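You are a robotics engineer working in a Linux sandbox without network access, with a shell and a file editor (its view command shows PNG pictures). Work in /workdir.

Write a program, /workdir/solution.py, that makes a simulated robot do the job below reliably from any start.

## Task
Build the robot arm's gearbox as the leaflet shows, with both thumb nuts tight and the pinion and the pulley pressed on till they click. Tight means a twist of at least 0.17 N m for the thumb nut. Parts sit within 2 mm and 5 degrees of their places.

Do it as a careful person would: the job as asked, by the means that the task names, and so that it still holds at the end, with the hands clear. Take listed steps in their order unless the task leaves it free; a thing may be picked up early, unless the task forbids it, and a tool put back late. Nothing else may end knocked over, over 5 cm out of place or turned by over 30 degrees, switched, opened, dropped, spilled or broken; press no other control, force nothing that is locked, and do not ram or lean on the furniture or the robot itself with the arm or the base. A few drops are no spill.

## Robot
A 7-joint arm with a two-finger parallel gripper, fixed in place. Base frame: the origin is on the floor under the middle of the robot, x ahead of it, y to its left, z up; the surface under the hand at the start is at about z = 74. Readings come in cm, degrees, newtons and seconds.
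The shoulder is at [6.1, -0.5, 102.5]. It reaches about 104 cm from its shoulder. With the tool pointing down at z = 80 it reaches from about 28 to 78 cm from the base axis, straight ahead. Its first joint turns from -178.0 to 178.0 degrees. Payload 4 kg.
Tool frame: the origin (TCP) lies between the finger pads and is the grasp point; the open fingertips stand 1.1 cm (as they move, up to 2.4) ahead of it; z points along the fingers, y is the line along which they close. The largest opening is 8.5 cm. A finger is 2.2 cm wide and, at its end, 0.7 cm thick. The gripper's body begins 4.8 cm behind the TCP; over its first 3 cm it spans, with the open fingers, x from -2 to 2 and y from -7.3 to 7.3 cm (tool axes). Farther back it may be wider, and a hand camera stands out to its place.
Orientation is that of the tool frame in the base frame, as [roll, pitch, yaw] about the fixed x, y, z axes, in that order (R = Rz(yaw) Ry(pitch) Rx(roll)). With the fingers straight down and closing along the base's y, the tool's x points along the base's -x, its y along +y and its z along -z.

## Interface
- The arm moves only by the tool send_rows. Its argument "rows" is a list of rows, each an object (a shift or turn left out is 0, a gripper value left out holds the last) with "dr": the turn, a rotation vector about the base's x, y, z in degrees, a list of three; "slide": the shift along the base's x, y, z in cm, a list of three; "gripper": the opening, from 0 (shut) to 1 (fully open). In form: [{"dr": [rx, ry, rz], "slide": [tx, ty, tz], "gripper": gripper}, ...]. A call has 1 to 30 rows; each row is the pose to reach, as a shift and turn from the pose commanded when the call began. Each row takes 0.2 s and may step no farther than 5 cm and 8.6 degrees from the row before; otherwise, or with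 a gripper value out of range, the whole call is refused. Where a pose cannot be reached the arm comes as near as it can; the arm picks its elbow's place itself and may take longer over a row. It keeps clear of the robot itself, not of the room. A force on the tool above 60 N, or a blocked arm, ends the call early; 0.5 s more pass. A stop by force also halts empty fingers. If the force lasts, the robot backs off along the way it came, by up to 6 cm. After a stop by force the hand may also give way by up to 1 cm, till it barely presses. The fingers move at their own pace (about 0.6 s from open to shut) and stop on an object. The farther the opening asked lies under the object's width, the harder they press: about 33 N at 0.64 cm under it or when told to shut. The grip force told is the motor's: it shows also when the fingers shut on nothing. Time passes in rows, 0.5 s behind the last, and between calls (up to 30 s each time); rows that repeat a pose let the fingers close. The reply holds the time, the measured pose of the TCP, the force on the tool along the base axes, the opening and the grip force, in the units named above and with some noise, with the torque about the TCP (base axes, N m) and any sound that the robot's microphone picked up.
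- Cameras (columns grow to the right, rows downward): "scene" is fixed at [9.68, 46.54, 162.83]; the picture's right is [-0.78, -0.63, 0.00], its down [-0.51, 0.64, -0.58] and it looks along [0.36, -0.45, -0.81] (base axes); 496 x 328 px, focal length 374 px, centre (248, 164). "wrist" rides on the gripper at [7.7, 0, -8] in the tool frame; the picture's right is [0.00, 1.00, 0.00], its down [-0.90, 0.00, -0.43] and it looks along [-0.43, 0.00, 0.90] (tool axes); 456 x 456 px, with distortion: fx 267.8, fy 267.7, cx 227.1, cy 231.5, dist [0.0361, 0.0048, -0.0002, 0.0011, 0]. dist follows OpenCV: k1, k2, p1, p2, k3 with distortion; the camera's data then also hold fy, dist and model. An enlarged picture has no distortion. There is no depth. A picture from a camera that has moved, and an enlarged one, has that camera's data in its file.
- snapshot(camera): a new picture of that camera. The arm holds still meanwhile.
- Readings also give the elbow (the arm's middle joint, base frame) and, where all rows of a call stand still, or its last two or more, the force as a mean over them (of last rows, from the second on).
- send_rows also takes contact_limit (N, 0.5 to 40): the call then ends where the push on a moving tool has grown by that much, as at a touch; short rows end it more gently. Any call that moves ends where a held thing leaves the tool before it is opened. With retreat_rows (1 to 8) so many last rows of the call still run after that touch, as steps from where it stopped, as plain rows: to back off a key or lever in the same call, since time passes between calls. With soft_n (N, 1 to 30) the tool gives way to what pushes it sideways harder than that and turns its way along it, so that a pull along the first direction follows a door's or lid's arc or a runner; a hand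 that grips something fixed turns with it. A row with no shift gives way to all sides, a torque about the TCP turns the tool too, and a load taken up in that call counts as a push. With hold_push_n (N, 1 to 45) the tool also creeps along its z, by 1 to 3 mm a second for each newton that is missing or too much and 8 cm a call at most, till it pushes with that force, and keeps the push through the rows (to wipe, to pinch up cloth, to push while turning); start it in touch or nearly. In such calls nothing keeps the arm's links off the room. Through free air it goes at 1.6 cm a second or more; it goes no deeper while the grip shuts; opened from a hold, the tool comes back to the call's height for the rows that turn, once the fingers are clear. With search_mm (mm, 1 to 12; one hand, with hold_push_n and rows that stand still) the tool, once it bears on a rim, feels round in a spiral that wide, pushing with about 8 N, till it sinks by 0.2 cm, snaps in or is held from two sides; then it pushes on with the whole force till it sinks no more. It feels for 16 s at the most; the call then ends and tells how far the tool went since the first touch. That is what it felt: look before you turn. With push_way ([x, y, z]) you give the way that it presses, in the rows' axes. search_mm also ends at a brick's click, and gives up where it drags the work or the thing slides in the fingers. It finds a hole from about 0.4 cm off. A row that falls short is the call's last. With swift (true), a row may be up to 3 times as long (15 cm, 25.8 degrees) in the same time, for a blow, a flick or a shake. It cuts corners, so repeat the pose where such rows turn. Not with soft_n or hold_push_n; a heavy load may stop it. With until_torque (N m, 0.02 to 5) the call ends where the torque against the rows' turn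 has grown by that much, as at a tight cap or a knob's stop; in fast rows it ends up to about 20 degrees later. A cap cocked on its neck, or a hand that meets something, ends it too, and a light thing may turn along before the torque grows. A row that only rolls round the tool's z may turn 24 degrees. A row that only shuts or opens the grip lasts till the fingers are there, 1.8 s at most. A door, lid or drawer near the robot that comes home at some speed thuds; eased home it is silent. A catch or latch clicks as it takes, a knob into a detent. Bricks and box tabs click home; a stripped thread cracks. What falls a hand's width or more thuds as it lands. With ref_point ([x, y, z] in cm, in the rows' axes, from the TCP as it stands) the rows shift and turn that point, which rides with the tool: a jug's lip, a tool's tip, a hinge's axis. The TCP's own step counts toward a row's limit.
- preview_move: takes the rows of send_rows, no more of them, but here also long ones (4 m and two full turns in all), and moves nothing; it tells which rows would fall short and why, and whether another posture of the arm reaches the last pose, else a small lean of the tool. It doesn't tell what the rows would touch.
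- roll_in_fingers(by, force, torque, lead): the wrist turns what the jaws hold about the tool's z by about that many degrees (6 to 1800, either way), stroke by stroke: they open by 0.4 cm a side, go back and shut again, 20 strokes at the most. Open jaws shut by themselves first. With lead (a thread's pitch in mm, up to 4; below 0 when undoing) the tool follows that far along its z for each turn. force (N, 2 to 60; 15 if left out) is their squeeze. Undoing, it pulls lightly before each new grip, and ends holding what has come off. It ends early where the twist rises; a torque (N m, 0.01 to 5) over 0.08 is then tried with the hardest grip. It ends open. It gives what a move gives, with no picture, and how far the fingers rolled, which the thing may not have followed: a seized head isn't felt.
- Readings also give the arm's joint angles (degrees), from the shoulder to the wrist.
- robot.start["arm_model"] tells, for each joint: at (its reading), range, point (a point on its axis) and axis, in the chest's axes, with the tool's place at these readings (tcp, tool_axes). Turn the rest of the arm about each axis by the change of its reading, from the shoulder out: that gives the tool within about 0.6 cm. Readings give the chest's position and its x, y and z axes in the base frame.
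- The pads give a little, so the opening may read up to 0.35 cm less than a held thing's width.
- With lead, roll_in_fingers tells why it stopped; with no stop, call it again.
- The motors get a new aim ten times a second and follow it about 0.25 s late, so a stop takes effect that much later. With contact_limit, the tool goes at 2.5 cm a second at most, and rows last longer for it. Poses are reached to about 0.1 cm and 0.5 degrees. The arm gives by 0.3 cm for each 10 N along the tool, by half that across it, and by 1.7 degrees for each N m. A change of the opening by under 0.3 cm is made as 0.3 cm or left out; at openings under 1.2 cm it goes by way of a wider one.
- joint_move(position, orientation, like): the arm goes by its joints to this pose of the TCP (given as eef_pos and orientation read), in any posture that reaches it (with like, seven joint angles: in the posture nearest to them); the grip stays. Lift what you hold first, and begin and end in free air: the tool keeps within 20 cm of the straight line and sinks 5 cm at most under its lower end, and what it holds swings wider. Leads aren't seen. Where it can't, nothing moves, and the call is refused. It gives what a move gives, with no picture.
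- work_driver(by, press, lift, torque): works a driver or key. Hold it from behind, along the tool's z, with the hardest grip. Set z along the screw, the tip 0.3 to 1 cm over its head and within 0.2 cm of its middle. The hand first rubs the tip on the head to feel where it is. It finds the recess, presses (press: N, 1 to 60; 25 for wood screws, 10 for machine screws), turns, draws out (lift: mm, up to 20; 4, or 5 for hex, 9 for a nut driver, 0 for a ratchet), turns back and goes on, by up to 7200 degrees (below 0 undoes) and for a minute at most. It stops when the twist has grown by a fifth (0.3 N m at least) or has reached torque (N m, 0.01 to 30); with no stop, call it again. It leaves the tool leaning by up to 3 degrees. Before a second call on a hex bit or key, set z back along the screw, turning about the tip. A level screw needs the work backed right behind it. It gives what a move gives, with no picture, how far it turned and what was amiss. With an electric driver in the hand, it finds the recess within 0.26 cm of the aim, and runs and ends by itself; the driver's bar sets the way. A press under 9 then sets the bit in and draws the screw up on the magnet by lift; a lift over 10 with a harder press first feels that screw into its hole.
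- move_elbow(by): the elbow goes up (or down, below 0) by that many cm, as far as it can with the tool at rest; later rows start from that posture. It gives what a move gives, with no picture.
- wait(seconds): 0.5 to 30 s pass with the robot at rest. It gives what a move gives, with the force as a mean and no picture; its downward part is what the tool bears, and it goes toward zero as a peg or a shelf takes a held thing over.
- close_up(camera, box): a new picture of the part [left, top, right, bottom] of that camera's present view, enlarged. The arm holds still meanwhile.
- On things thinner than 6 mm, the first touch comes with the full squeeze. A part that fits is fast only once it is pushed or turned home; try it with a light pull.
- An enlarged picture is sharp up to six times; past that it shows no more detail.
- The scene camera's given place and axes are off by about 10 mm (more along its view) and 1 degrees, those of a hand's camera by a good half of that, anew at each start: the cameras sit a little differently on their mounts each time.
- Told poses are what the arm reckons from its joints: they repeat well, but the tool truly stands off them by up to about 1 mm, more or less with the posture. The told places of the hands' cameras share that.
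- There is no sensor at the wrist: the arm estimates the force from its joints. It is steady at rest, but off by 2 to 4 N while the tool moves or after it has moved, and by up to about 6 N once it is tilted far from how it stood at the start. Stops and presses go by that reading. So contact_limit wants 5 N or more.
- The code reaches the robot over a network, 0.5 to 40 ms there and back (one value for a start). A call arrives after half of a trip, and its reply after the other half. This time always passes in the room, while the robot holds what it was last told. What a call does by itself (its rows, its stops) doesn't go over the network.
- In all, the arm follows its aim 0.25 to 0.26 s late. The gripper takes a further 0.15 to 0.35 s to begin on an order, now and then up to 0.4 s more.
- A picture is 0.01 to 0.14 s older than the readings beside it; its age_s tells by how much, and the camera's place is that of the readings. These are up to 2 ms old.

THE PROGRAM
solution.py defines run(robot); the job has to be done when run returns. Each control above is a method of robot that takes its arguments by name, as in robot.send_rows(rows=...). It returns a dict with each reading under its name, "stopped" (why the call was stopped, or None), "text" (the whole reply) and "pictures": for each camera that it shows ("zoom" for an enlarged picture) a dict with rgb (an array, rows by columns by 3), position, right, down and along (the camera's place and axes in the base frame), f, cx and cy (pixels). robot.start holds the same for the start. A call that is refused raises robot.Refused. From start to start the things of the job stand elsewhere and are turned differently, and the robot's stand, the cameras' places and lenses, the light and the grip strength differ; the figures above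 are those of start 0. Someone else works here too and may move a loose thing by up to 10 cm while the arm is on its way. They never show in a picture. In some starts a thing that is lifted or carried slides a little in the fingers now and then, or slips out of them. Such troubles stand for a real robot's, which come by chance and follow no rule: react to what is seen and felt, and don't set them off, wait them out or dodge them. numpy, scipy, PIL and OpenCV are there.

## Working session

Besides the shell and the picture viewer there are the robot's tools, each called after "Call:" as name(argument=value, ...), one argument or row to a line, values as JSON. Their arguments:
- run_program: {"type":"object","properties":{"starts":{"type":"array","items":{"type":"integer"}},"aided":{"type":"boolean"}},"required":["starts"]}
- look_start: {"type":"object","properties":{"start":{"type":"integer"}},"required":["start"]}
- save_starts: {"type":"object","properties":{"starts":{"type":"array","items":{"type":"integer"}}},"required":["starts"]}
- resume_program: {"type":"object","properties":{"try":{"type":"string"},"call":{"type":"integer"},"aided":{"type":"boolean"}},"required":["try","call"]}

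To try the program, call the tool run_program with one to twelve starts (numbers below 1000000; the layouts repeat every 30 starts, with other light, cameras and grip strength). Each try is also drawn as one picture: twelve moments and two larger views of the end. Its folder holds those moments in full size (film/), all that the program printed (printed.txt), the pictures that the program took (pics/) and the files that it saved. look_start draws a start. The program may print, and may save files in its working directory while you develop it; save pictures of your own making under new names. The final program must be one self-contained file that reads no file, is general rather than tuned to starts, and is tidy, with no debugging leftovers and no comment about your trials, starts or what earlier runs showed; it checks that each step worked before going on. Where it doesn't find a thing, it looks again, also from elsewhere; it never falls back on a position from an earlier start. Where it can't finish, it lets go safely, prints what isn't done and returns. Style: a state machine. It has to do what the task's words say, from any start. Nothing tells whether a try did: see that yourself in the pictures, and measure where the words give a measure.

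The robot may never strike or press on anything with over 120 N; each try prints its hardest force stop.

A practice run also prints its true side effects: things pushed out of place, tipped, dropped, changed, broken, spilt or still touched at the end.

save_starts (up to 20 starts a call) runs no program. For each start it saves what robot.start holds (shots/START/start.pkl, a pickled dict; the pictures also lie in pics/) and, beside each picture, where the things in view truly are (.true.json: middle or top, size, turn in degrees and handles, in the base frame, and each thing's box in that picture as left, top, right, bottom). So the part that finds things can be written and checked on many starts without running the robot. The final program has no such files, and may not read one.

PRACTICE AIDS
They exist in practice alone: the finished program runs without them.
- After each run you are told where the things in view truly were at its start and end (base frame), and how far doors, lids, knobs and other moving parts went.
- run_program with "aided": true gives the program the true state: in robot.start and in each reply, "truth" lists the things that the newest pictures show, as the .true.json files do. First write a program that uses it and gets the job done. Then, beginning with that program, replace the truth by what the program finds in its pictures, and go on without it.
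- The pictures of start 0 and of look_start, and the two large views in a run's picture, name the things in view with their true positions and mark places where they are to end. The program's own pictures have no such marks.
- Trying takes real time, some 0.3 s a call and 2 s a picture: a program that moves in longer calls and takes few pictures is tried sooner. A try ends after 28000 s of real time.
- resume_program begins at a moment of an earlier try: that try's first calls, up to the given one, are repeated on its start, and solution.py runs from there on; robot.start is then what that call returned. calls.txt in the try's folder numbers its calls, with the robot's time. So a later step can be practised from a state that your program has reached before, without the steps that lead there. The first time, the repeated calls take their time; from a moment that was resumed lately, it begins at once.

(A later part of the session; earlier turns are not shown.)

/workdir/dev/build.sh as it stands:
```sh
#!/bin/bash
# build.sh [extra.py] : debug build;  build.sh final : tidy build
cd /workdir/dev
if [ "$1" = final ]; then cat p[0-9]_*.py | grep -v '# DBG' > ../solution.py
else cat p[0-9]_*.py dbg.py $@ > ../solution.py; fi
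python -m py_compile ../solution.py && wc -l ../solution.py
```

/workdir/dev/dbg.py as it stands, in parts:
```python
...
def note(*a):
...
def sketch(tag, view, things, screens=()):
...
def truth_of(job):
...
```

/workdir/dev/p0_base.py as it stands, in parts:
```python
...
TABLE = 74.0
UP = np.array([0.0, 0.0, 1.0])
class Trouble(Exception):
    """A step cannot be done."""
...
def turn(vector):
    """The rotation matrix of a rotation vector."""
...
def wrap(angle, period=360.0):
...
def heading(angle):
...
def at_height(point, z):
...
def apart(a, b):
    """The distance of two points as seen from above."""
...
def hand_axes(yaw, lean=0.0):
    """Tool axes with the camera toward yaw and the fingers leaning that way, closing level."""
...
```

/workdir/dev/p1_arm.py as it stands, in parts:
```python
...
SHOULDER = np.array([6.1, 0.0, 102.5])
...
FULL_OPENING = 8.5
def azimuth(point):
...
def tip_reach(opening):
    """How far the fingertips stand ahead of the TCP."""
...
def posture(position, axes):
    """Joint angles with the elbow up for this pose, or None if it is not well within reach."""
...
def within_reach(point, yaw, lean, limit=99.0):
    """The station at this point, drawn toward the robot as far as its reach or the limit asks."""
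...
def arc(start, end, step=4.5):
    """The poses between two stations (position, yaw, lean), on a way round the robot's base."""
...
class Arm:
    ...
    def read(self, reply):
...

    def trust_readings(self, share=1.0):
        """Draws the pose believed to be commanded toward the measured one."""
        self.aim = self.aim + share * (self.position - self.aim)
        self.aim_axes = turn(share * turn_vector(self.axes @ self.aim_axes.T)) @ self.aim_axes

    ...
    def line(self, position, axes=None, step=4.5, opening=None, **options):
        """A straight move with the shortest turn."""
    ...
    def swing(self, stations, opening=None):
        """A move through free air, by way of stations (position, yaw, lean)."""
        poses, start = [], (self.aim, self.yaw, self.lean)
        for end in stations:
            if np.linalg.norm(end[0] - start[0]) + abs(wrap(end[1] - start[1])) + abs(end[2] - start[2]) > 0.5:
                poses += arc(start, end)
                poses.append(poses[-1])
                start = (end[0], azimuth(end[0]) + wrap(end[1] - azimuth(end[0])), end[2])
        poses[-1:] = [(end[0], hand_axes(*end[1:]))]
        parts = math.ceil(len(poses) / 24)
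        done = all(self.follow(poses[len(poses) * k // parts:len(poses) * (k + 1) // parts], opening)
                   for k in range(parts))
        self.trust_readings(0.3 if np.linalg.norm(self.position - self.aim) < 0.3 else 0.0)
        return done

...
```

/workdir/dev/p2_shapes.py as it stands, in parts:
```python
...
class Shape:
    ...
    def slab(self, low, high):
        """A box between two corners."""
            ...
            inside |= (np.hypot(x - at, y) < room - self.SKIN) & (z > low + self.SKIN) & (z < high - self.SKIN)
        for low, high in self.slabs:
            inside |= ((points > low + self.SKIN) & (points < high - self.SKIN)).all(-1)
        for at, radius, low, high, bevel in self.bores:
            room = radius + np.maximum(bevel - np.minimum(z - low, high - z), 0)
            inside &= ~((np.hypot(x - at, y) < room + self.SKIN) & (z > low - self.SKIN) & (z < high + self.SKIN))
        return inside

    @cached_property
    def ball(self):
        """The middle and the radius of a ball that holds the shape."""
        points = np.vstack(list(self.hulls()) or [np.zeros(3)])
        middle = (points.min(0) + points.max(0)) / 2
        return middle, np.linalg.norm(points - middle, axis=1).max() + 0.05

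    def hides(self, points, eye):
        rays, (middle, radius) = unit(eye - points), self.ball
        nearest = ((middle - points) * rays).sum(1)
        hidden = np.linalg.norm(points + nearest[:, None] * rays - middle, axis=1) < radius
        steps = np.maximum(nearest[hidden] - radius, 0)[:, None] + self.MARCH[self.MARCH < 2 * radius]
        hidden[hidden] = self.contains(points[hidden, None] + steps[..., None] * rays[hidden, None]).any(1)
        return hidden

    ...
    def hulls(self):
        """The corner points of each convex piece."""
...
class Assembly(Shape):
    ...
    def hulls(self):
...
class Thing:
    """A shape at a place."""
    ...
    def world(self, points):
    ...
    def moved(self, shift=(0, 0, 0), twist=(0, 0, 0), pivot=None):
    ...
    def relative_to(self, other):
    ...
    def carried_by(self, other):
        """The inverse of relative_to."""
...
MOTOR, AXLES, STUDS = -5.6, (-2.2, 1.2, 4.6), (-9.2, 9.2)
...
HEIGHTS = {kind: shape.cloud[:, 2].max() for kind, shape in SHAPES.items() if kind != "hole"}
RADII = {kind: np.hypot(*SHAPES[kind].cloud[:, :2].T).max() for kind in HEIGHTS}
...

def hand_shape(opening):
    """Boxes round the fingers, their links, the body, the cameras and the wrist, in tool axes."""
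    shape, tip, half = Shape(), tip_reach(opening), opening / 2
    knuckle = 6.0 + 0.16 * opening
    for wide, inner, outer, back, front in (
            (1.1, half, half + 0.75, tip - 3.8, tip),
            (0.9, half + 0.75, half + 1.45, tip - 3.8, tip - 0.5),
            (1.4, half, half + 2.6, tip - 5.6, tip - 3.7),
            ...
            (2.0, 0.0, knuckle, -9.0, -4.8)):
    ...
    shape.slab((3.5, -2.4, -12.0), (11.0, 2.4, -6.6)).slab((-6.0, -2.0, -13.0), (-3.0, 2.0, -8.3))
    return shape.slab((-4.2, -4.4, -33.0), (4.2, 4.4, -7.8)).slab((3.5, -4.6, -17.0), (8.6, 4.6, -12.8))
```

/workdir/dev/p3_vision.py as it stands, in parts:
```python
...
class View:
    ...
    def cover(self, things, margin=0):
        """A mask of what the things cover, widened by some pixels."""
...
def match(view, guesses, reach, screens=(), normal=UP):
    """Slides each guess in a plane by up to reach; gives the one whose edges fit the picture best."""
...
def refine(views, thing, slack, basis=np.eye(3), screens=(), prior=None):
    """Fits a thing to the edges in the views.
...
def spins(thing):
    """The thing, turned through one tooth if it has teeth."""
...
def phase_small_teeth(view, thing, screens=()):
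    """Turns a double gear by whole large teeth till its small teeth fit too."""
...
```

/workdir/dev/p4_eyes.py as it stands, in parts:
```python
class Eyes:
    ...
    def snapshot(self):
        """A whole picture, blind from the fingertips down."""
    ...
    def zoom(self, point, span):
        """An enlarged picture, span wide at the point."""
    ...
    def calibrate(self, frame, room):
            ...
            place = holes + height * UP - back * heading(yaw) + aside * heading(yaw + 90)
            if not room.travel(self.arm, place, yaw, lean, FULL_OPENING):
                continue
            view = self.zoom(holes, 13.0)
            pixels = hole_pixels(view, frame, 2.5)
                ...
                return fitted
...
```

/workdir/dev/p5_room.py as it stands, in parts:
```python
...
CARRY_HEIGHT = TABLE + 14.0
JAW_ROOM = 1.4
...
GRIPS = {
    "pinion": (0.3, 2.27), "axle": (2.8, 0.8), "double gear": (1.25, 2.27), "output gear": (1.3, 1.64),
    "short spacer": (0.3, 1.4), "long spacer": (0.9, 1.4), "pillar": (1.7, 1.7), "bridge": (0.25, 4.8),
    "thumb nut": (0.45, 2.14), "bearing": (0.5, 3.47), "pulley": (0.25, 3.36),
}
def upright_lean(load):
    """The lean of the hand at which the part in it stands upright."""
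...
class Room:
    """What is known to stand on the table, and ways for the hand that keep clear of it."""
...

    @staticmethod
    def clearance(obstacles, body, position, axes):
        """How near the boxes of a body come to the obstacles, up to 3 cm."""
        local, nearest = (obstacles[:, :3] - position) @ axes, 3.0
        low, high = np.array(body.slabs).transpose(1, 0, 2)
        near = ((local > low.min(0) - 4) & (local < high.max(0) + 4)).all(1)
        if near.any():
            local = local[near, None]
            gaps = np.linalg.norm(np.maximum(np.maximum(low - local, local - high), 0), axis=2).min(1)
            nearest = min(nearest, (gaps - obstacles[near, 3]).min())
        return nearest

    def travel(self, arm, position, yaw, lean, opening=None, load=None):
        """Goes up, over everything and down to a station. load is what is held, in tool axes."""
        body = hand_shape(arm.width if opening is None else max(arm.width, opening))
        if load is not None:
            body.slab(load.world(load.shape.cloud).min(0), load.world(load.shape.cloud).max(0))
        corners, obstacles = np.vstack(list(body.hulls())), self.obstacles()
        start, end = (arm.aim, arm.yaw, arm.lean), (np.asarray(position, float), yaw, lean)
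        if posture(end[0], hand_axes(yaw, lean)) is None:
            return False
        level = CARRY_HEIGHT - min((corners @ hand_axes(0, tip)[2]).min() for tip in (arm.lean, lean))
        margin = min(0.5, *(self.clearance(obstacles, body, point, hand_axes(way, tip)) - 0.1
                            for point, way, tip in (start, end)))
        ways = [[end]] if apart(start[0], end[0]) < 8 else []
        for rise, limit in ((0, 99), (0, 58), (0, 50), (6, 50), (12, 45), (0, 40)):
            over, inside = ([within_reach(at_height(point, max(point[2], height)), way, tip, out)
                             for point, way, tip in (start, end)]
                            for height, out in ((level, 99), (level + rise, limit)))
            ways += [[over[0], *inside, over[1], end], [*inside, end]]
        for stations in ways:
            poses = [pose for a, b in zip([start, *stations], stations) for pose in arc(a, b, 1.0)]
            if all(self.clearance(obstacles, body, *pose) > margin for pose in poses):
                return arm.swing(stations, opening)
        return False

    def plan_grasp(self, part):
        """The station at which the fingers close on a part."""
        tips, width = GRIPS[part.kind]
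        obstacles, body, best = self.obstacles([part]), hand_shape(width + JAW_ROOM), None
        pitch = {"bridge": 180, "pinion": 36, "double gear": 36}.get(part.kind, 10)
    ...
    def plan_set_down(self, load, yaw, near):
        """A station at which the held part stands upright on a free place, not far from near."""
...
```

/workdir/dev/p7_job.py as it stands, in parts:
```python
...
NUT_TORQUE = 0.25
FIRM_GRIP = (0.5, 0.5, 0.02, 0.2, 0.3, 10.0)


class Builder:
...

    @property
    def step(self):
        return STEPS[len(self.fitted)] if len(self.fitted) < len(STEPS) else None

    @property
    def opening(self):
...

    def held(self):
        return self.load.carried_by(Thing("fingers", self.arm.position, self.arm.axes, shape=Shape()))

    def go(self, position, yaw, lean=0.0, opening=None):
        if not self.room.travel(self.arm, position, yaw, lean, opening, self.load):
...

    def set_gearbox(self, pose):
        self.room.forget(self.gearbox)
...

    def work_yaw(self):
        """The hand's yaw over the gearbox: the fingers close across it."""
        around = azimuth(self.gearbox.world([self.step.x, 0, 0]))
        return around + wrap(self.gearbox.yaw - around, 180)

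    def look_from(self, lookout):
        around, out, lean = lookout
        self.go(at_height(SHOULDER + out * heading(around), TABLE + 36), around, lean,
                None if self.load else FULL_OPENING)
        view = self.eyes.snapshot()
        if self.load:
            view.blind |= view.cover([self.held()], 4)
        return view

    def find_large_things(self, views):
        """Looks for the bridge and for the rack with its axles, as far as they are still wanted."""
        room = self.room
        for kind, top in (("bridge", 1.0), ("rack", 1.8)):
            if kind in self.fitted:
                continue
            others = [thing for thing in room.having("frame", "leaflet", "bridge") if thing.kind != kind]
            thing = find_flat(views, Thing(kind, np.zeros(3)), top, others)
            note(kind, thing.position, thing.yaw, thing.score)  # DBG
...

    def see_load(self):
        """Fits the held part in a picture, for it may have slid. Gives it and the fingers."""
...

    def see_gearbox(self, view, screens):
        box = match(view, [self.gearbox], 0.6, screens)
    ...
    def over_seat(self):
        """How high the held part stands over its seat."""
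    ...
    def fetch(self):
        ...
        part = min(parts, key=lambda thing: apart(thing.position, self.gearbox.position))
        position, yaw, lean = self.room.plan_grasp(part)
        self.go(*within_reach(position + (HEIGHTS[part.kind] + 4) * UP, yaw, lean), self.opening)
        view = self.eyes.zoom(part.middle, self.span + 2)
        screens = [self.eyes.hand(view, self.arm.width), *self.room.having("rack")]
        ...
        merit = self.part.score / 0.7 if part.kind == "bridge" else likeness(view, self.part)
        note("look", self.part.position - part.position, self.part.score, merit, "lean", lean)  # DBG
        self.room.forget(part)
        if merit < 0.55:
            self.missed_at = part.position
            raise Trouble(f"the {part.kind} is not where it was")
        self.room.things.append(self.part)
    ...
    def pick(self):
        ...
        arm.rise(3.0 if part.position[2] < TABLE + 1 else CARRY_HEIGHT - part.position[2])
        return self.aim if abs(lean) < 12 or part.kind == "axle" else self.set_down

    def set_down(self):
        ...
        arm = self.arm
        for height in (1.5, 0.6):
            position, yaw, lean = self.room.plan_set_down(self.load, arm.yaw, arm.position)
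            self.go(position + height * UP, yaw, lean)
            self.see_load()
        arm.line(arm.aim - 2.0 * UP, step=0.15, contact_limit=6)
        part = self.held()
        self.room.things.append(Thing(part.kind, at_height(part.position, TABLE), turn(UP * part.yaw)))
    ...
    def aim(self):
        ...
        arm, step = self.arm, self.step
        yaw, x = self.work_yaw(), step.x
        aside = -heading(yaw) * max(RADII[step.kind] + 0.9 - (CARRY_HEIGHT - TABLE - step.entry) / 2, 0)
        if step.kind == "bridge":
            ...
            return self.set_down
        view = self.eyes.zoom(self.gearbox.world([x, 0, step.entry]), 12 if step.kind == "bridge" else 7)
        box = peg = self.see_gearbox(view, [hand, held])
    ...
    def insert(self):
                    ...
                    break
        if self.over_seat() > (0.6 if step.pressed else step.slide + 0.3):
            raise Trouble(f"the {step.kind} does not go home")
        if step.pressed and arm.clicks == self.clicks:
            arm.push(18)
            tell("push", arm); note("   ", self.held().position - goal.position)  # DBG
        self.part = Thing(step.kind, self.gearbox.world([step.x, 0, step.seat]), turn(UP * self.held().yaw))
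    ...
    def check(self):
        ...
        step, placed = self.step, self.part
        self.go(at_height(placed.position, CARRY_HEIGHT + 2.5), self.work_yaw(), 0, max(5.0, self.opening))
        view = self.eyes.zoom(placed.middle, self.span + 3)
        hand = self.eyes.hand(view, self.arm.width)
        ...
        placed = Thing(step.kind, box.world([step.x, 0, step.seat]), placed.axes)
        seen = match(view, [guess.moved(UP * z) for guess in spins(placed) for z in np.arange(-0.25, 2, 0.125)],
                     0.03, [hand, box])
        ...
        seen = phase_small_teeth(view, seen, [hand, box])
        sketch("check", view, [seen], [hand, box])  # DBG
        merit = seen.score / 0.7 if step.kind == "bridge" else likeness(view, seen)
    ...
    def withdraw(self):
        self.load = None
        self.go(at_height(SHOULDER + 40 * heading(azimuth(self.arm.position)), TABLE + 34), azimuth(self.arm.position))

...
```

View /workdir/start0/pics/000_scene.png

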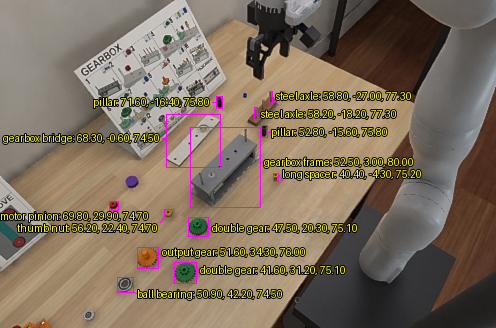

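```bash
cd /workdir; grep -n -E "STOCK|leaflet|mount|TROUBLE|look \[" runs/014_start15/log.txt | cut -c1-900 | head -24; tail -n 8 runs/014_start15/replies.txt | cut -c1-600; python - <<'E'
import pickle,glob
s=pickle.load(open(sorted(glob.glob('/workdir/shots/*/start.pkl'))[0],'rb'))
for j in (s['arm_model']['joints'] if 'joints' in s['arm_model'] else s['arm_model']): print(j)
E
```

```text
3:[33] mount [-0.35 -0.21  0.03  0.04 -0.59  0.37] [45.29  8.43 73.99] -165.72 [0.03 0.02 0.02 0.01 0.02 0.01 0.03 0.02 0.01]
4:[33] leaflet 82 [76.07  4.52 74.  ] -88.09 30.10
30:[68] STOCK [('leaflet', [76.1, 4.5]), ('frame', [45.3, 8.4]), ('bridge', [69.8, 14.7]), ('rack', [63.1, -7.8]), ('axle', [63.9, -3.4]), ('axle', [63.1, -7.8]), ('axle', [62.3, -12.1]), ('pillar', [69.1, -6.0]), ('thumb nut', [62.3, -23.0]), ('short spacer', [54.9, -11.1]), ('bearing', [59.9, 4.9]), ('pillar', [47.1, -19.9]), ('long spacer', [41.9, -11.9]), ('short spacer', [50.3, 19.8]), ('pulley', [56.3, 32.5]), ('double gear', [47.7, 33.9]), ('unknown', [58.1, 73.1]), ('pinion', [71.7, 43.5]), ('output gear', [66.5, 37.0]), ('double gear', [87.2, 36.1]), ('unknown', [56.9, 61.7]), ('thumb nut', [72.3, -15.0]), ('unknown', [77.4, -47.9])]
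32:[70] look [ 0.74 -0.4   0.  ] 0.16 -0.08 lean 16
33:[70] TROUBLE the pinion is not where it was None T [([75.0, 39.2, 74.7], 0)]
41:[79] look [-0.03  0.07  0.01] 0.48 1.07 lean 16
48:[93] look [0.03 0.06 0.01] 0.46 1.03 lean 0
70:[119] look [0.06 0.03 0.01] 0.74 1.15 lean 0
82:[135] TROUBLE the axle stands proud None T [([47.3, 8.9, 81.9], 0, [-2.2, -0.1, 7.9]), ([63.1, -7.8, 77.3], 0), ([62.3, -12.1, 77.3], 0)]
85:[137] look [-0.54 -0.07  0.02] 0.38 0.57 lean 0
99:[155] look [ 0.02 -0.01  0.01] 0.69 1.11 lean 0
112:[173] look [ 0.02  0.01 -0.01] 0.62 1.01 lean 0
125:[191] look [0.04 0.07 0.01] 0.34 0.84 lean 0
138:[210] look [ 0.03  0.07 -0.01] 0.86 1.10 lean 0
151:[228] look [-0.    0.07 -0.05] 0.79 1.08 lean 0
164:[245] TROUBLE the hand did not get to its place None T [([47.3, 8.9, 81.4], 0, [-2.2, -0.0, 7.4]), ([87.2, 36.3, 75.1], 0)]
167:[245] TROUBLE the hand did not get to its place None T [([47.3, 8.9, 81.4], 0, [-2.2, -0.0, 7.4]), ([87.2, 36.3, 75.1], 0)]
170:[245] TROUBLE the hand did not get to its place None T [([47.3, 8.9, 81.4], 0, [-2.2, -0.0, 7.4]), ([87.2, 36.3, 75.1], 0)]
173:[245] TROUBLE the hand did not get to its place None T [([47.3, 8.9, 81.4], 0, [-2.2, -0.0, 7.4]), ([87.2, 36.3, 75.1], 0)]
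176:[245] TROUBLE the hand did not get to its place None T [([47.3, 8.9, 81.4], 0, [-2.2, -0.0, 7.4]), ([87.2, 36.3, 75.1], 0)]
179:[245] TROUBLE the hand did not get to its place None T [([47.3, 8.9, 81.4], 0, [-2.2, -0.0, 7.4]), ([87.2, 36.3, 75.1], 0)]
182:[245] TROUBLE the hand did not get to its place None T [([47.3, 8.9, 81.4], 0, [-2.2, -0.0, 7.4]), ([87.2, 36.3, 75.1], 0)]
185:[245] TROUBLE the hand did not get to its place None T [([47.3, 8.9, 81.4], 0, [-2.2, -0.0, 7.4]), ([87.2, 36.3, 75.1], 0)]
188:[245] TROUBLE the hand did not get to its place None T [([47.3, 8.9, 81.4], 0, [-2.2, -0.0, 7.4]), ([87.2, 36.3, 75.1], 0)]
[243] send_rows {'rows': (6, {'slide': [0.0, 0.0, 3.0], 'dr': [0.0, 0.0, 0.0]})}
    clock: 334.9 | eef_pos: [40.67, 7.14, 86.6] | orientation: [-179.8, 0.1, 14.1] | force: [-0.9, 0.2, 0.1] | moment: [0.01, -0.19, -0.32] | width: 2.76 | finger_force: 0.0 | joint angles: [5.6, 21.7, -7.2, 118.6, 3.8, 40.0, -1.1] | joints allow a turn about the tool's z of: [250.0, -250.0]
[244] send_rows {'rows': (2, {'slide': [-0.03, 0.06, 3.88], 'dr': [-0.0, -0.0, 0.09], 'gripper': 0.59})}
    clock: 335.8 | eef_pos: [40.7, 7.21, 90.52] | orientation: [-179.8, 0.0, 14.1] | force: [0.8, -0.2, 1.0] | moment: [-0.07, 0.14, -0.2] | width: 4.96 | finger_force: 0.0 | joint angles: [5.2, 17.3, -7.7, 115.3, 2.8, 47.5, -0.3] | joints allow a turn about the tool's z of: [260.0, -250.0]
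[245] close_up {'camera': 'wrist', 'box': [185.884643351139, 179.83469865573647, 284.5695204818032, 278.51957578640065]}
    4.62 times; it has an f, cx and cy of its own
[246] send_rows {'rows': (6, {'slide': [4.56, 0.95, 17.48], 'dr': [-0.19, -0.04, -2.33]})}
    clock: 357.7 | eef_pos: [45.2, 8.11, 107.94] | orientation: [179.7, 0.0, 12.3] | force: [0.2, 0.9, 1.0] | moment: [-0.26, -0.03, -0.05] | width: 4.96 | finger_force: 0.1 | joint angles: [5.9, 12.6, -7.4, 86.1, 1.9, 81.4, -1.2] | joints allow a turn about the tool's z of: [180.0, -230.0]
at
range
point
axis
slides
tcp
tool_axes
```

```bash
cd /workdir; python - <<'E'
import pickle,glob
s=pickle.load(open(sorted(glob.glob('/workdir/shots/*/start.pkl'))[0],'rb'))
print(s['arm_model']['range'])
E
cat > dev/t4.py <<'E'
from tl import *
room=Room()
def sheet(pos,yaw,tilt):
    return Thing('leaflet',pos,turn([0,0,yaw])@turn([-tilt,0,0]))
room.things=[sheet([76.07,4.52,74],-88.09,30.1),Thing('frame',[45.3,8.4,74],turn([0,0,-165.7])),Thing('double gear',[87.2,36.1,74]),Thing('output gear',[66.5,37,74])]
print(room.things[0].world([0,0,31]))
part=room.things[2]
p,y,l=room.plan_grasp(part); print(p,y,l,azimuth(p),posture(p,hand_axes(y,l)))
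e=within_reach(p+(HEIGHTS[part.kind]+4)*UP,y,l); print(e,posture(e[0],hand_axes(y,l)))
class A: aim=np.array([40.7,7.2,90.5]); yaw=194.1-360; lean=0; width=5
A.swing=lambda s,o: print(s) or True
print(room.travel(A,*e,3.67))
A.yaw=14
print(room.travel(A,*e,3.67))
E
cd dev; python t4.py
```

```text
[[-175.0, 175.0], [-126.0, 126.0], [-175.0, 175.0], [2.0, 145.0], [-175.0, 175.0], [-117.0, 117.0], [-175.0, 175.0]]
[ 91.608   5.038 100.82 ]
[86.049 36.1   77.796] 0.0 40 24.300892769141306 [ 31.011  75.699   0.     35.546  32.775  37.716 -51.715]
(array([86.049, 36.1  , 84.096]), np.float64(0.0), 40) [ 31.011  70.987   0.     34.521  29.27   42.636 -47.133]
[(array([40.7,  7.2, 90.5]), -165.9, 0), (array([40.7,  7.2, 90.5]), -165.9, 0), (array([86.049, 36.1  , 90.313]), np.float64(0.0), 40), (array([86.049, 36.1  , 90.313]), np.float64(0.0), 40), (array([86.049, 36.1  , 84.096]), np.float64(0.0), 40)]
True
[(array([40.7,  7.2, 90.5]), 14, 0), (array([40.7  ,  7.2  , 96.313]), 14, 0), (array([51.67 , 20.576, 96.313]), np.float64(0.0), 40), (array([86.049, 36.1  , 90.313]), np.float64(0.0), 40), (array([86.049, 36.1  , 84.096]), np.float64(0.0), 40)]
True
```

```bash
cd /workdir; cat lay.py | head -30; ls shots | tr '\n' ' '; python - <<'E'
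import json,glob
f=sorted(glob.glob('/workdir/shots/4/pics/*scene.true.json'))[0]
d=json.load(open(f)); print(type(d)); 
for t in (d if isinstance(d,list) else d['things']): print(t)
E
```

```text
import json,pickle,numpy as np,cv2
for s in range(20):
    d=pickle.load(open(f'shots/{s}/start.pkl','rb'))
    T={}
    for c in('scene','wrist'):
        for t in json.load(open(f'shots/{s}/pics/000_{c}.true.json'))['things']:
            T[(t['name'],tuple(t['centre']))]=t
    print('---',s,d['eef_pos'],d['orientation'],d['chest position'],d['joint angles'],'scene',d['pictures']['scene']['position'],d['pictures']['scene']['f'],d['pictures']['scene']['rgb'].shape,'wf',d['pictures']['wrist']['f'],d['pictures']['wrist']['rgb'].shape)
    print('   '+'; '.join(f"{t['name'][:3]+t['name'].split()[-1][:3]} {t['centre'][0]},{t['centre'][1]}"+(f" y{t['yaw']} z{t['foot_top_z']}" if 'gearbox' in t['name'] else '') for t in T.values()))
ims=[cv2.resize(cv2.imread(f'shots/{s}/pics/000_scene.png'),(496,328)) for s in range(20)]
cv2.imwrite('pics/scenes.png',np.vstack([np.hstack(ims[i*4:i*4+4]) for i in range(5)]))
ims=[cv2.resize(cv2.imread(f'shots/{s}/pics/000_wrist.png'),(400,400)) for s in range(20)]
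cv2.imwrite('pics/wrists.png',np.vstack([np.hstack(ims[i*5:i*5+5]) for i in range(4)]))
0 1 10 11 12 13 14 15 16 17 18 19 2 3 4 5 6 7 8 9 <class 'dict'>
{'name': 'gearbox frame', 'centre': [56.9, 3.8, 80.0], 'size': [21.6, 8.0, 12.1], 'yaw': -2.0, 'tilt': 0, 'foot_top_z': [74.0, 86.1], 'box': [195, 140, 296, 223]}
{'name': 'steel axle', 'centre': [61.8, -4.1, 77.3], 'size': [0.8, 0.8, 5.8], 'yaw': -90.0, 'tilt': 0, 'foot_top_z': [74.4, 80.2], 'box': [282, 188, 287, 205]}
{'name': 'steel axle', 'centre': [61.8, -8.5, 77.3], 'size': [0.8, 0.8, 5.8], 'yaw': -90.0, 'tilt': 0, 'foot_top_z': [74.4, 80.2], 'box': [294, 201, 299, 218]}
{'name': 'steel axle', 'centre': [61.9, -12.9, 77.3], 'size': [0.8, 0.8, 5.8], 'yaw': -90.0, 'tilt': 0, 'foot_top_z': [74.4, 80.2], 'box': [306, 215, 312, 232]}
{'name': 'double gear', 'centre': [48.7, 20.7, 75.1], 'size': [5.1, 5.1, 2.3], 'yaw': -61.0, 'tilt': 0, 'foot_top_z': [74.0, 76.3], 'box': [171, 155, 193, 172]}
{'name': 'double gear', 'centre': [53.9, 31.3, 75.1], 'size': [5.1, 5.1, 2.3], 'yaw': -106.0, 'tilt': 0, 'foot_top_z': [74.0, 76.3], 'box': [174, 126, 193, 141]}
{'name': 'output gear', 'centre': [59.5, 40.8, 76.0], 'size': [5.1, 5.1, 4.0], 'yaw': 156.0, 'tilt': 0, 'foot_top_z': [74.0, 78.0], 'box': [178, 97, 197, 116]}
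{'name': 'short spacer', 'centre': [66.3, 15.7, 74.6], 'size': [1.4, 1.3, 1.2], 'yaw': 30.0, 'tilt': 0, 'foot_top_z': [74.0, 75.2], 'box': [252, 147, 257, 154]}
{'name': 'short spacer', 'centre': [71.7, -24.7, 74.6], 'size': [1.4, 1.3, 1.2], 'yaw': 134.0, 'tilt': 0, 'foot_top_z': [74.0, 75.2], 'box': [379, 249, 387, 259]}
{'name': 'long spacer', 'centre': [70.9, -32.4, 75.2], 'size': [1.4, 1.3, 2.4], 'yaw': 149.0, 'tilt': 0, 'foot_top_z': [74.0, 76.4], 'box': [405, 276, 415, 290]}
{'name': 'pillar', 'centre': [49.4, -15.5, 75.8], 'size': [1.7, 1.6, 3.7], 'yaw': 142.0, 'tilt': 0, 'foot_top_z': [74.0, 77.7], 'box': [259, 256, 268, 274]}
{'name': 'pillar', 'centre': [51.1, -6.7, 75.8], 'size': [1.7, 1.6, 3.7], 'yaw': -53.0, 'tilt': 0, 'foot_top_z': [74.0, 77.7], 'box': [244, 221, 252, 240]}
{'name': 'gearbox bridge', 'centre': [72.6, 6.6, 74.5], 'size': [20.8, 4.8, 1.0], 'yaw': -91.0, 'tilt': 0, 'foot_top_z': [74.0, 75.0], 'box': [265, 135, 330, 194]}
{'name': 'ball bearing', 'centre': [60.7, 14.3, 74.5], 'size': [3.5, 3.5, 1.0], 'yaw': 26.0, 'tilt': 0, 'foot_top_z': [74.0, 75.0], 'box': [231, 155, 245, 167]}
{'name': 'motor pinion', 'centre': [84.9, 28.6, 74.7], 'size': [2.4, 2.3, 1.4], 'yaw': -69.0, 'tilt': 0, 'foot_top_z': [74.0, 75.4], 'box': [282, 99, 291, 107]}
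{'name': 'thumb nut', 'centre': [46.8, -4.4, 74.7], 'size': [2.2, 2.2, 1.4], 'yaw': -162.0, 'tilt': 0, 'foot_top_z': [74.0, 75.4], 'box': [219, 229, 230, 240]}
```

```bash
cd /workdir/dev; python - <<'E'
import re
def sub(f,a,b,n=1):
    s=open(f).read(); assert s.count(a)>=1,(f,a); 
    if n==1: assert s.count(a)==1,(f,a,s.count(a))
    open(f,'w').write(s.replace(a,b))
open('ed.py','w').write('''def sub(f,a,b,n=1):
    s=open(f).read(); assert s.count(a)>=1,(f,a)
    if n==1: assert s.count(a)==1,(f,a,s.count(a))
    open(f,'w').write(s.replace(a,b))
def between(f,a,b,new):
    s=open(f).read(); assert s.count(a)==1,(f,a,s.count(a)); i=s.index(a); j=s.index(b,i) if b else len(s)
    open(f,'w').write(s[:i]+new+s[j:])
''')
exec(open('ed.py').read())
sub('p2_shapes.py','''    def hides(self, points, eye):
        rays,''','''    @cached_property
    def boxes(self):
        """The low and the high corners of a box round each convex piece."""
        return np.array([(points.min(0), points.max(0)) for points in self.hulls()]).transpose(1, 0, 2)

    def hides(self, points, eye):
        rays,''')
sub('p2_shapes.py','''def hand_shape(opening):
    """Boxes round''','''def hand_body(opening):
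    """Boxes round''')
sub('p2_shapes.py','''    return shape.slab((-4.2, -4.4, -33.0), (4.2, 4.4, -7.8)).slab((3.5, -4.6, -17.0), (8.6, 4.6, -12.8))''',
'''    shape.slab((-4.2, -4.4, -33.0), (4.2, 4.4, -7.8)).slab((3.5, -4.6, -17.0), (8.6, 4.6, -12.8))
    return Thing("hand", np.zeros(3), shape=shape)''')
between('p5_room.py','    @staticmethod\n    def clearance',None,'''    @staticmethod
    def clearance(obstacles, bodies, position, axes):
        """How near some bodies, given in tool axes, come to the obstacles, up to 3 cm."""
        points, nearest = (obstacles[:, :3] - position) @ axes, 3.0
        for body in bodies:
            local, (low, high) = body.local(points), body.shape.boxes
            near = ((local > low.min(0) - 4) & (local < high.max(0) + 4)).all(1)
            if near.any():
                local = local[near, None]
                gaps = np.linalg.norm(np.maximum(np.maximum(low - local, local - high), 0), axis=2).min(1)
                nearest = min(nearest, (gaps - obstacles[near, 3]).min())
        return nearest

    def route(self, start, end, opening, load=None):
        """Stations that lead up, over everything and down to the end, or None. load is in tool axes."""
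        if posture(end[0], hand_axes(*end[1:])) is None:
            return None
        bodies, obstacles = [hand_body(opening)] + [load] * (load is not None), self.obstacles()
        corners = np.vstack([points for body in bodies for points in body.hulls()])
        level = CARRY_HEIGHT - min((corners @ hand_axes(0, lean)[2]).min() for lean in (start[2], end[2]))
        margin = min(0.5, *(self.clearance(obstacles, bodies, point, hand_axes(yaw, lean)) - 0.15
                            for point, yaw, lean in (start, end)))

        def free(*stations):
            return all(self.clearance(obstacles, bodies, *pose) > margin
                       for a, b in zip(stations, stations[1:]) for pose in arc(a, b, 1.0))

        def exits(station, detours):
            point, yaw, lean = station
            over = within_reach(at_height(point, max(point[2], level)), yaw, lean)
            ways = [[over]]
            for rise, out, aside in detours:
                place = SHOULDER + min(apart(point, SHOULDER), out) * heading(azimuth(point) + aside)
                inside = within_reach(at_height(place, max(point[2], level + rise)), yaw + aside, lean)
                ways += [[over, inside], [inside]]
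            return [way for way in ways if free(station, *way)]

        if apart(start[0], end[0]) < 8 and free(start, end):
            return [end]
        for detours in ([], [(0, 58, 0), (0, 50, 0)], list(itertools.product((0, 10), (70, 54, 42), (0, 12, -12)))):
            for out, back in itertools.product(exits(start, detours), exits(end, detours)):
                if free(out[-1], back[-1]):
                    return [*out, *back[::-1], end]
        return None

    def grasps(self, part, suits):
        """The stations at which the fingers can close on a part, the best first."""
        tips, width = GRIPS[part.kind]
        obstacles, bodies, found = self.obstacles([part]), [hand_body(width + JAW_ROOM)], []
        pitch = {"bridge": 180, "pinion": 36, "double gear": 36}.get(part.kind, 10)
        for lean, yaw in itertools.product((0, 8, 16, 22, 28, 34, 40, 46, -8, -16, -22),
                                           part.yaw + np.arange(0, 360, pitch)):
            axes, side = hand_axes(yaw, lean), math.copysign(1, lean)
            corner = part.world([0, 0, tips]) - side * heading(yaw) * max(1.1 - abs(lean) / 35, 0.45)
            position = corner - axes @ [-side * 1.1, 0, tip_reach(width)]
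            if posture(position, axes) is None or posture(position + 3.5 * UP, axes) is None:
                continue
            gap = min(self.clearance(obstacles, bodies, position, axes), 1.5)
            if gap > 0.1:
                cost = abs(lean) / 50 + 0.5 * bool(lean) + abs(wrap(yaw - azimuth(part.position))) / 300
                found.append((cost - gap + 1.5 * (not suits(yaw)), (position, yaw, lean)))
        return [station for _, station in sorted(found, key=lambda entry: entry[0])[:12]]

    def free_stands(self, load, near):
        """Stations at which the held part stands upright on a free place, the best first."""
        lean, obstacles, found = upright_lean(load), self.obstacles(), []
        hand = hand_body(GRIPS[load.kind][1] + JAW_ROOM)
        ways = (90, -90, 60, -60, 120, -120) if load.kind == "bridge" else (0, 40, -40)
        for around, out, way in itertools.product(range(-40, 61, 4), range(32, 66, 3), ways):
            place, axes = at_height(SHOULDER + out * heading(around), TABLE), hand_axes(around + way, lean)
            position = place - axes @ load.position
            if place[0] < 35 or posture(position, axes) is None or posture(position + 6 * UP, axes) is None:
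                continue
            gaps = [self.clearance(obstacles, [body], position, axes) for body in (hand, load)]
            if min(gaps) > 1.0:
                free = min(np.hypot(*(obstacles[:, :2] - place[:2]).T).min() - min(RADII[load.kind], 2.5), 5.0)
                found.append((apart(place, near) / 20 + abs(way - ways[0]) / 400 - free - gaps[1],
                              (position, around + way, lean)))
        return [station for _, station in sorted(found, key=lambda entry: entry[0])[:12]]

''')
sub('p1_arm.py','''    def trust_readings(self''','''    @property
    def station(self):
        return self.aim, self.yaw, self.lean

    def trust_readings(self''')
sub('p1_arm.py','poses, start = [], (self.aim, self.yaw, self.lean)','poses, start = [], self.station')
sub('p4_eyes.py','''            if not room.travel(self.arm, place, yaw, lean, FULL_OPENING):
                continue
''','''            route = room.route(self.arm.station, (place, yaw, lean), FULL_OPENING)
            if not route or not self.arm.swing(route, FULL_OPENING):
                continue
''')
between('p7_job.py','    def go(self','    def set_gearbox','''    def go(self, stations, opening=None, height=0.0):
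        """Goes to the first of the stations to which there is a way, or that high over it; gives it."""
        arm = self.arm
        for position, yaw, lean in stations:
            end = within_reach(position + height * UP, yaw, lean) if height else (position, yaw, lean)
            route = self.room.route(arm.station, end, max(arm.width, opening or 0), self.load)
            if route:
                if not arm.swing(route, opening):
                    raise Trouble("the hand was stopped on its way")
                return position, yaw, lean
        raise Trouble("the hand has no way to its place")

''')
between('p7_job.py','    def work_yaw','    def find_large_things','''    def work_yaw(self):
        """The hand's yaw over the gearbox: the fingers close across it."""
        around = azimuth(self.gearbox.world([self.step.x, 0, 0]))
        return around + wrap(self.gearbox.yaw - around, 180)

    def can_lay(self, yaw):
        """Whether the wrist can turn a part that is held at this yaw to it into line with the gearbox."""
        return self.step.kind != "bridge" or abs(wrap(self.gearbox.yaw + yaw - azimuth(self.gearbox.position))) < 148

    def grasps(self, part):
        return self.room.grasps(part, lambda yaw: self.can_lay(yaw - part.yaw))

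    def look_from(self, lookout):
        around, out, lean = lookout
        self.go([(at_height(SHOULDER + out * heading(around), TABLE + 36), around, lean)],
                None if self.load else FULL_OPENING)
        view = self.eyes.snapshot()
        if self.load:
            view.blind |= view.cover([self.held()], 4)
        return view

''')
between('p7_job.py','    def see_load','    def see_gearbox','''    def see_load(self, screens=()):
        """Fits the held part in a picture, for it may have slid. Gives it and the fingers."""
        view = self.eyes.zoom(self.held().middle, self.span + 1)
        hand = self.eyes.hand(view, self.arm.width)
        screens, level = [hand, *screens], hand_axes(self.arm.yaw)
        expected = self.load.carried_by(hand)
        sunk = match(view, [expected.moved(-UP * depth) for depth in np.arange(-0.8, 1.6, 0.08)], 0.02, screens)
        held, sunk = (refine([view], guess, SINKING, level, screens) for guess in (expected, sunk))
        note("load", self.load.position, self.load.score, "firm", held.position - expected.position, held.score,  # DBG
             "sunk", sunk.position - expected.position, sunk.score)  # DBG
        if sunk.score > 1.12 * held.score:
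            held = sunk
        if held.score < 0.72 * self.load.score:
            pads = hand.world([0, 0, tip_reach(self.arm.width) - 0.5])
            askew = match(view, [guess.moved(-UP * depth, hand.axes[:, 1] * pitch, pads)
                                 for guess in (expected, held) for depth in (-0.4, 0, 0.4, 0.8)
                                 for pitch in range(-24, 25, 4)], 0.6, screens)
            for _ in range(2):
                askew = refine([view], askew, (1, 0.3, 0.1, 0.5, 8, 10), level, screens)
            note("askew", askew.position - expected.position, askew.tilt, askew.score)  # DBG
            if askew.score > 1.2 * held.score:
                held = askew
        if np.linalg.norm(held.position - expected.position) > 0.15: note("SLID", held.position, truth_of(self))  # DBG
        sketch("held", view, [held], screens)  # DBG
        self.load = held.relative_to(hand)
        return held, hand

''')
sub('p7_job.py','FIRM_GRIP = (0.5, 0.5, 0.02, 0.2, 0.3, 10.0)\n','FIRM_GRIP = (0.5, 0.5, 0.02, 0.2, 0.3, 10.0)\nSINKING = (0, 0.1, 0.5, 0, 0, 10.0)\n')
sub('p7_job.py','''        position, yaw, lean = self.room.plan_grasp(part)
        self.go(*within_reach(position + (HEIGHTS[part.kind] + 4) * UP, yaw, lean), self.opening)
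''','''        self.go(self.grasps(part), self.opening, HEIGHTS[part.kind] + 4)
''')
sub('p7_job.py','merit, "lean", lean)','merit, "lean", self.arm.lean)')
sub('p7_job.py','''            self.missed_at = part.position
            raise Trouble(f"the {part.kind} is not where it was")''','''            self.missed_at = None if part.kind == "axle" and len(parts) > 1 else part.position
            raise Trouble(f"the {part.kind} is not where it was")''')
sub('p7_job.py','''        position, yaw, lean = self.room.plan_grasp(part)
        self.go(*within_reach(position + (HEIGHTS[part.kind] - GRIPS[part.kind][0] + 0.8) * UP, yaw, lean), self.opening)
''','''        position, yaw, lean = self.go(self.grasps(part), self.opening, HEIGHTS[part.kind] - GRIPS[part.kind][0] + 0.8)
''')
sub('p7_job.py','''        return self.aim if abs(lean) < 12 or part.kind == "axle" else self.set_down
''','''        return self.aim
''')
sub('p7_job.py','''        for height in (1.5, 0.6):
            position, yaw, lean = self.room.plan_set_down(self.load, arm.yaw, arm.position)
            self.go(position + height * UP, yaw, lean)
            self.see_load()
        arm.line(arm.aim - 2.0 * UP, step=0.15, contact_limit=6)
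''','''        self.go(self.room.free_stands(self.load, arm.position), height=2.0)
        self.see_load()
        self.go(self.room.free_stands(self.load, self.held().position), height=0.6)
        arm.line(arm.aim - 1.2 * UP, step=0.15, contact_limit=6)
''')
between('p7_job.py','''        yaw, x = self.work_yaw(), step.x
''','        view = self.eyes.zoom(self.gearbox.world([x','''        if not self.fit_to_insert():
            return self.set_down
        yaw, x = self.work_yaw(), step.x
        aside = -heading(yaw) * max(RADII[step.kind] + 0.9 - (CARRY_HEIGHT - TABLE - step.entry) / 2, 0)
        if step.kind == "bridge":
            yaw = self.gearbox.yaw + (0 if self.load.axes[0, 0] > 0 else 180)
            aside, x = 4.2 * heading(yaw + 90), STUDS[1] * np.sign(self.load.axes[0, 0])
        lean = upright_lean(self.load)
        foot = at_height(self.gearbox.world([step.x, 0, 0]) + aside, CARRY_HEIGHT)
        self.go([(foot - hand_axes(yaw, lean) @ self.load.position, yaw, lean)])
        held, hand = self.see_load()
        if not self.fit_to_insert():
            return self.set_down
''')
sub('p7_job.py','''    def held(self):''','''    def fit_to_insert(self):
        """Whether the part sits in the fingers so that it can go in."""
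        straight = abs(upright_lean(self.load)) < 12 or self.step.kind == "axle"
        return straight and self.can_lay(0 if self.load.axes[0, 0] > 0 else 180)

    def held(self):''')
sub('p7_job.py','''        self.go(at_height(placed.position, CARRY_HEIGHT + 2.5), self.work_yaw(), 0, max(5.0, self.opening))
''','''        yaw = self.work_yaw()
        self.go([(at_height(placed.position, CARRY_HEIGHT + 2.5) + aside * heading(yaw + 90), yaw, 0)
                 for aside in (3.5, -3.5)], FULL_OPENING)
''')
between('p7_job.py','''        seen = match(view, [guess.moved(UP * z) for guess in spins(placed)''','        sketch("check"','''        fits = []
        for heights in ([0.0], np.arange(0.25, 2, 0.125)):
            seen = match(view, [guess.moved(UP * z) for guess in spins(placed) for z in heights], 0.03, [hand, box])
            fits.append(refine([view], seen, (0.02, 0.02, 1, 1, 1, 10), screens=[hand, box],
                               prior=placed.moved(twist=UP * wrap(seen.yaw - placed.yaw))))
        note("fits", [(round(t.position[2] - placed.position[2], 2), round(t.score, 2)) for t in fits])  # DBG
        seen = phase_small_teeth(view, fits[int(fits[1].score > 1.25 * fits[0].score)], [hand, box])
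''')
sub('p7_job.py','''        self.go(at_height(SHOULDER + 40 * heading(azimuth(self.arm.position)), TABLE + 34), azimuth(self.arm.position))''',
'''        around = azimuth(self.arm.position)
        self.go([(at_height(SHOULDER + 40 * heading(around), TABLE + 34), around, 0)])''')
sub('p7_job.py','''        if self.over_seat() > (0.6 if step.pressed else step.slide + 0.3):
            raise Trouble(f"the {step.kind} does not go home")
''','''        if self.over_seat() > (0.6 if step.pressed else step.slide + 0.3):
            self.see_load([self.gearbox])
        if self.over_seat() > (0.6 if step.pressed else step.slide + 0.3):
            raise Trouble(f"the {step.kind} does not go home")
''')
E
cat > t4.py <<'E'
from tl import *
import time
def sheet(pos,yaw,tilt): return Thing('leaflet',pos,turn([0,0,yaw])@turn([-tilt,0,0]))
rng=np.random.default_rng(1); bad=0
for n in range(60):
    room=Room(); L=sheet([rng.uniform(75,86),rng.uniform(-10,10),74],-90+rng.uniform(-10,10),30)
    while 1:
        p=np.array([rng.uniform(60,90),rng.uniform(-40,50),74]); q=L.local(p)
        if apart(p,SHOULDER)<91 and (abs(q[0])>26 or q[1]<-3.5): break
    kind=['double gear','pinion','pillar','short spacer'][n%4]
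    part=Thing(kind,p,turn([0,0,rng.uniform(0,360)]))
    room.things=[L,Thing('frame',[45.3,8.4,74],turn([0,0,-165.7])),part]
    t=time.time(); G=room.grasps(part,lambda y:True); t1=time.time()-t
    st=(np.array([40.7,7.2,90.5]),14,0); r=None
    for k,(pos,y,l) in enumerate(G):
        e=within_reach(pos+(HEIGHTS[kind]+4)*UP,y,l)
        r=room.route(st,e,3.7)
        if r: break
    if not r or k or time.time()-t>2: print(n,kind,p.round(1),q.round(1),len(G),r and (k,len(r),l),'%.1f %.1f'%(t1,time.time()-t))
ld=Thing('bridge',[-1,0,2.8],hand_axes(0,34).T); t=time.time(); print(room.free_stands(ld,p)[:2],time.time()-t)
E
python t4.py
```

```text
9 pinion [ 88.9 -26.5  74. ] [30.3  7.2  4.2] 0 None 0.0 0.0
32 double gear [ 88.6 -26.1  74. ] [26.6  8.1  4.7] 0 None 0.0 0.0
[(array([60.299, 23.324, 76.88 ]), 114, 34.00000000000001), (array([63.018, 15.554, 76.88 ]), 106, 34.00000000000001)] 2.1198246479034424
```

```bash
cd /workdir/dev; ./build.sh
```

```text
1673 ../solution.py
```

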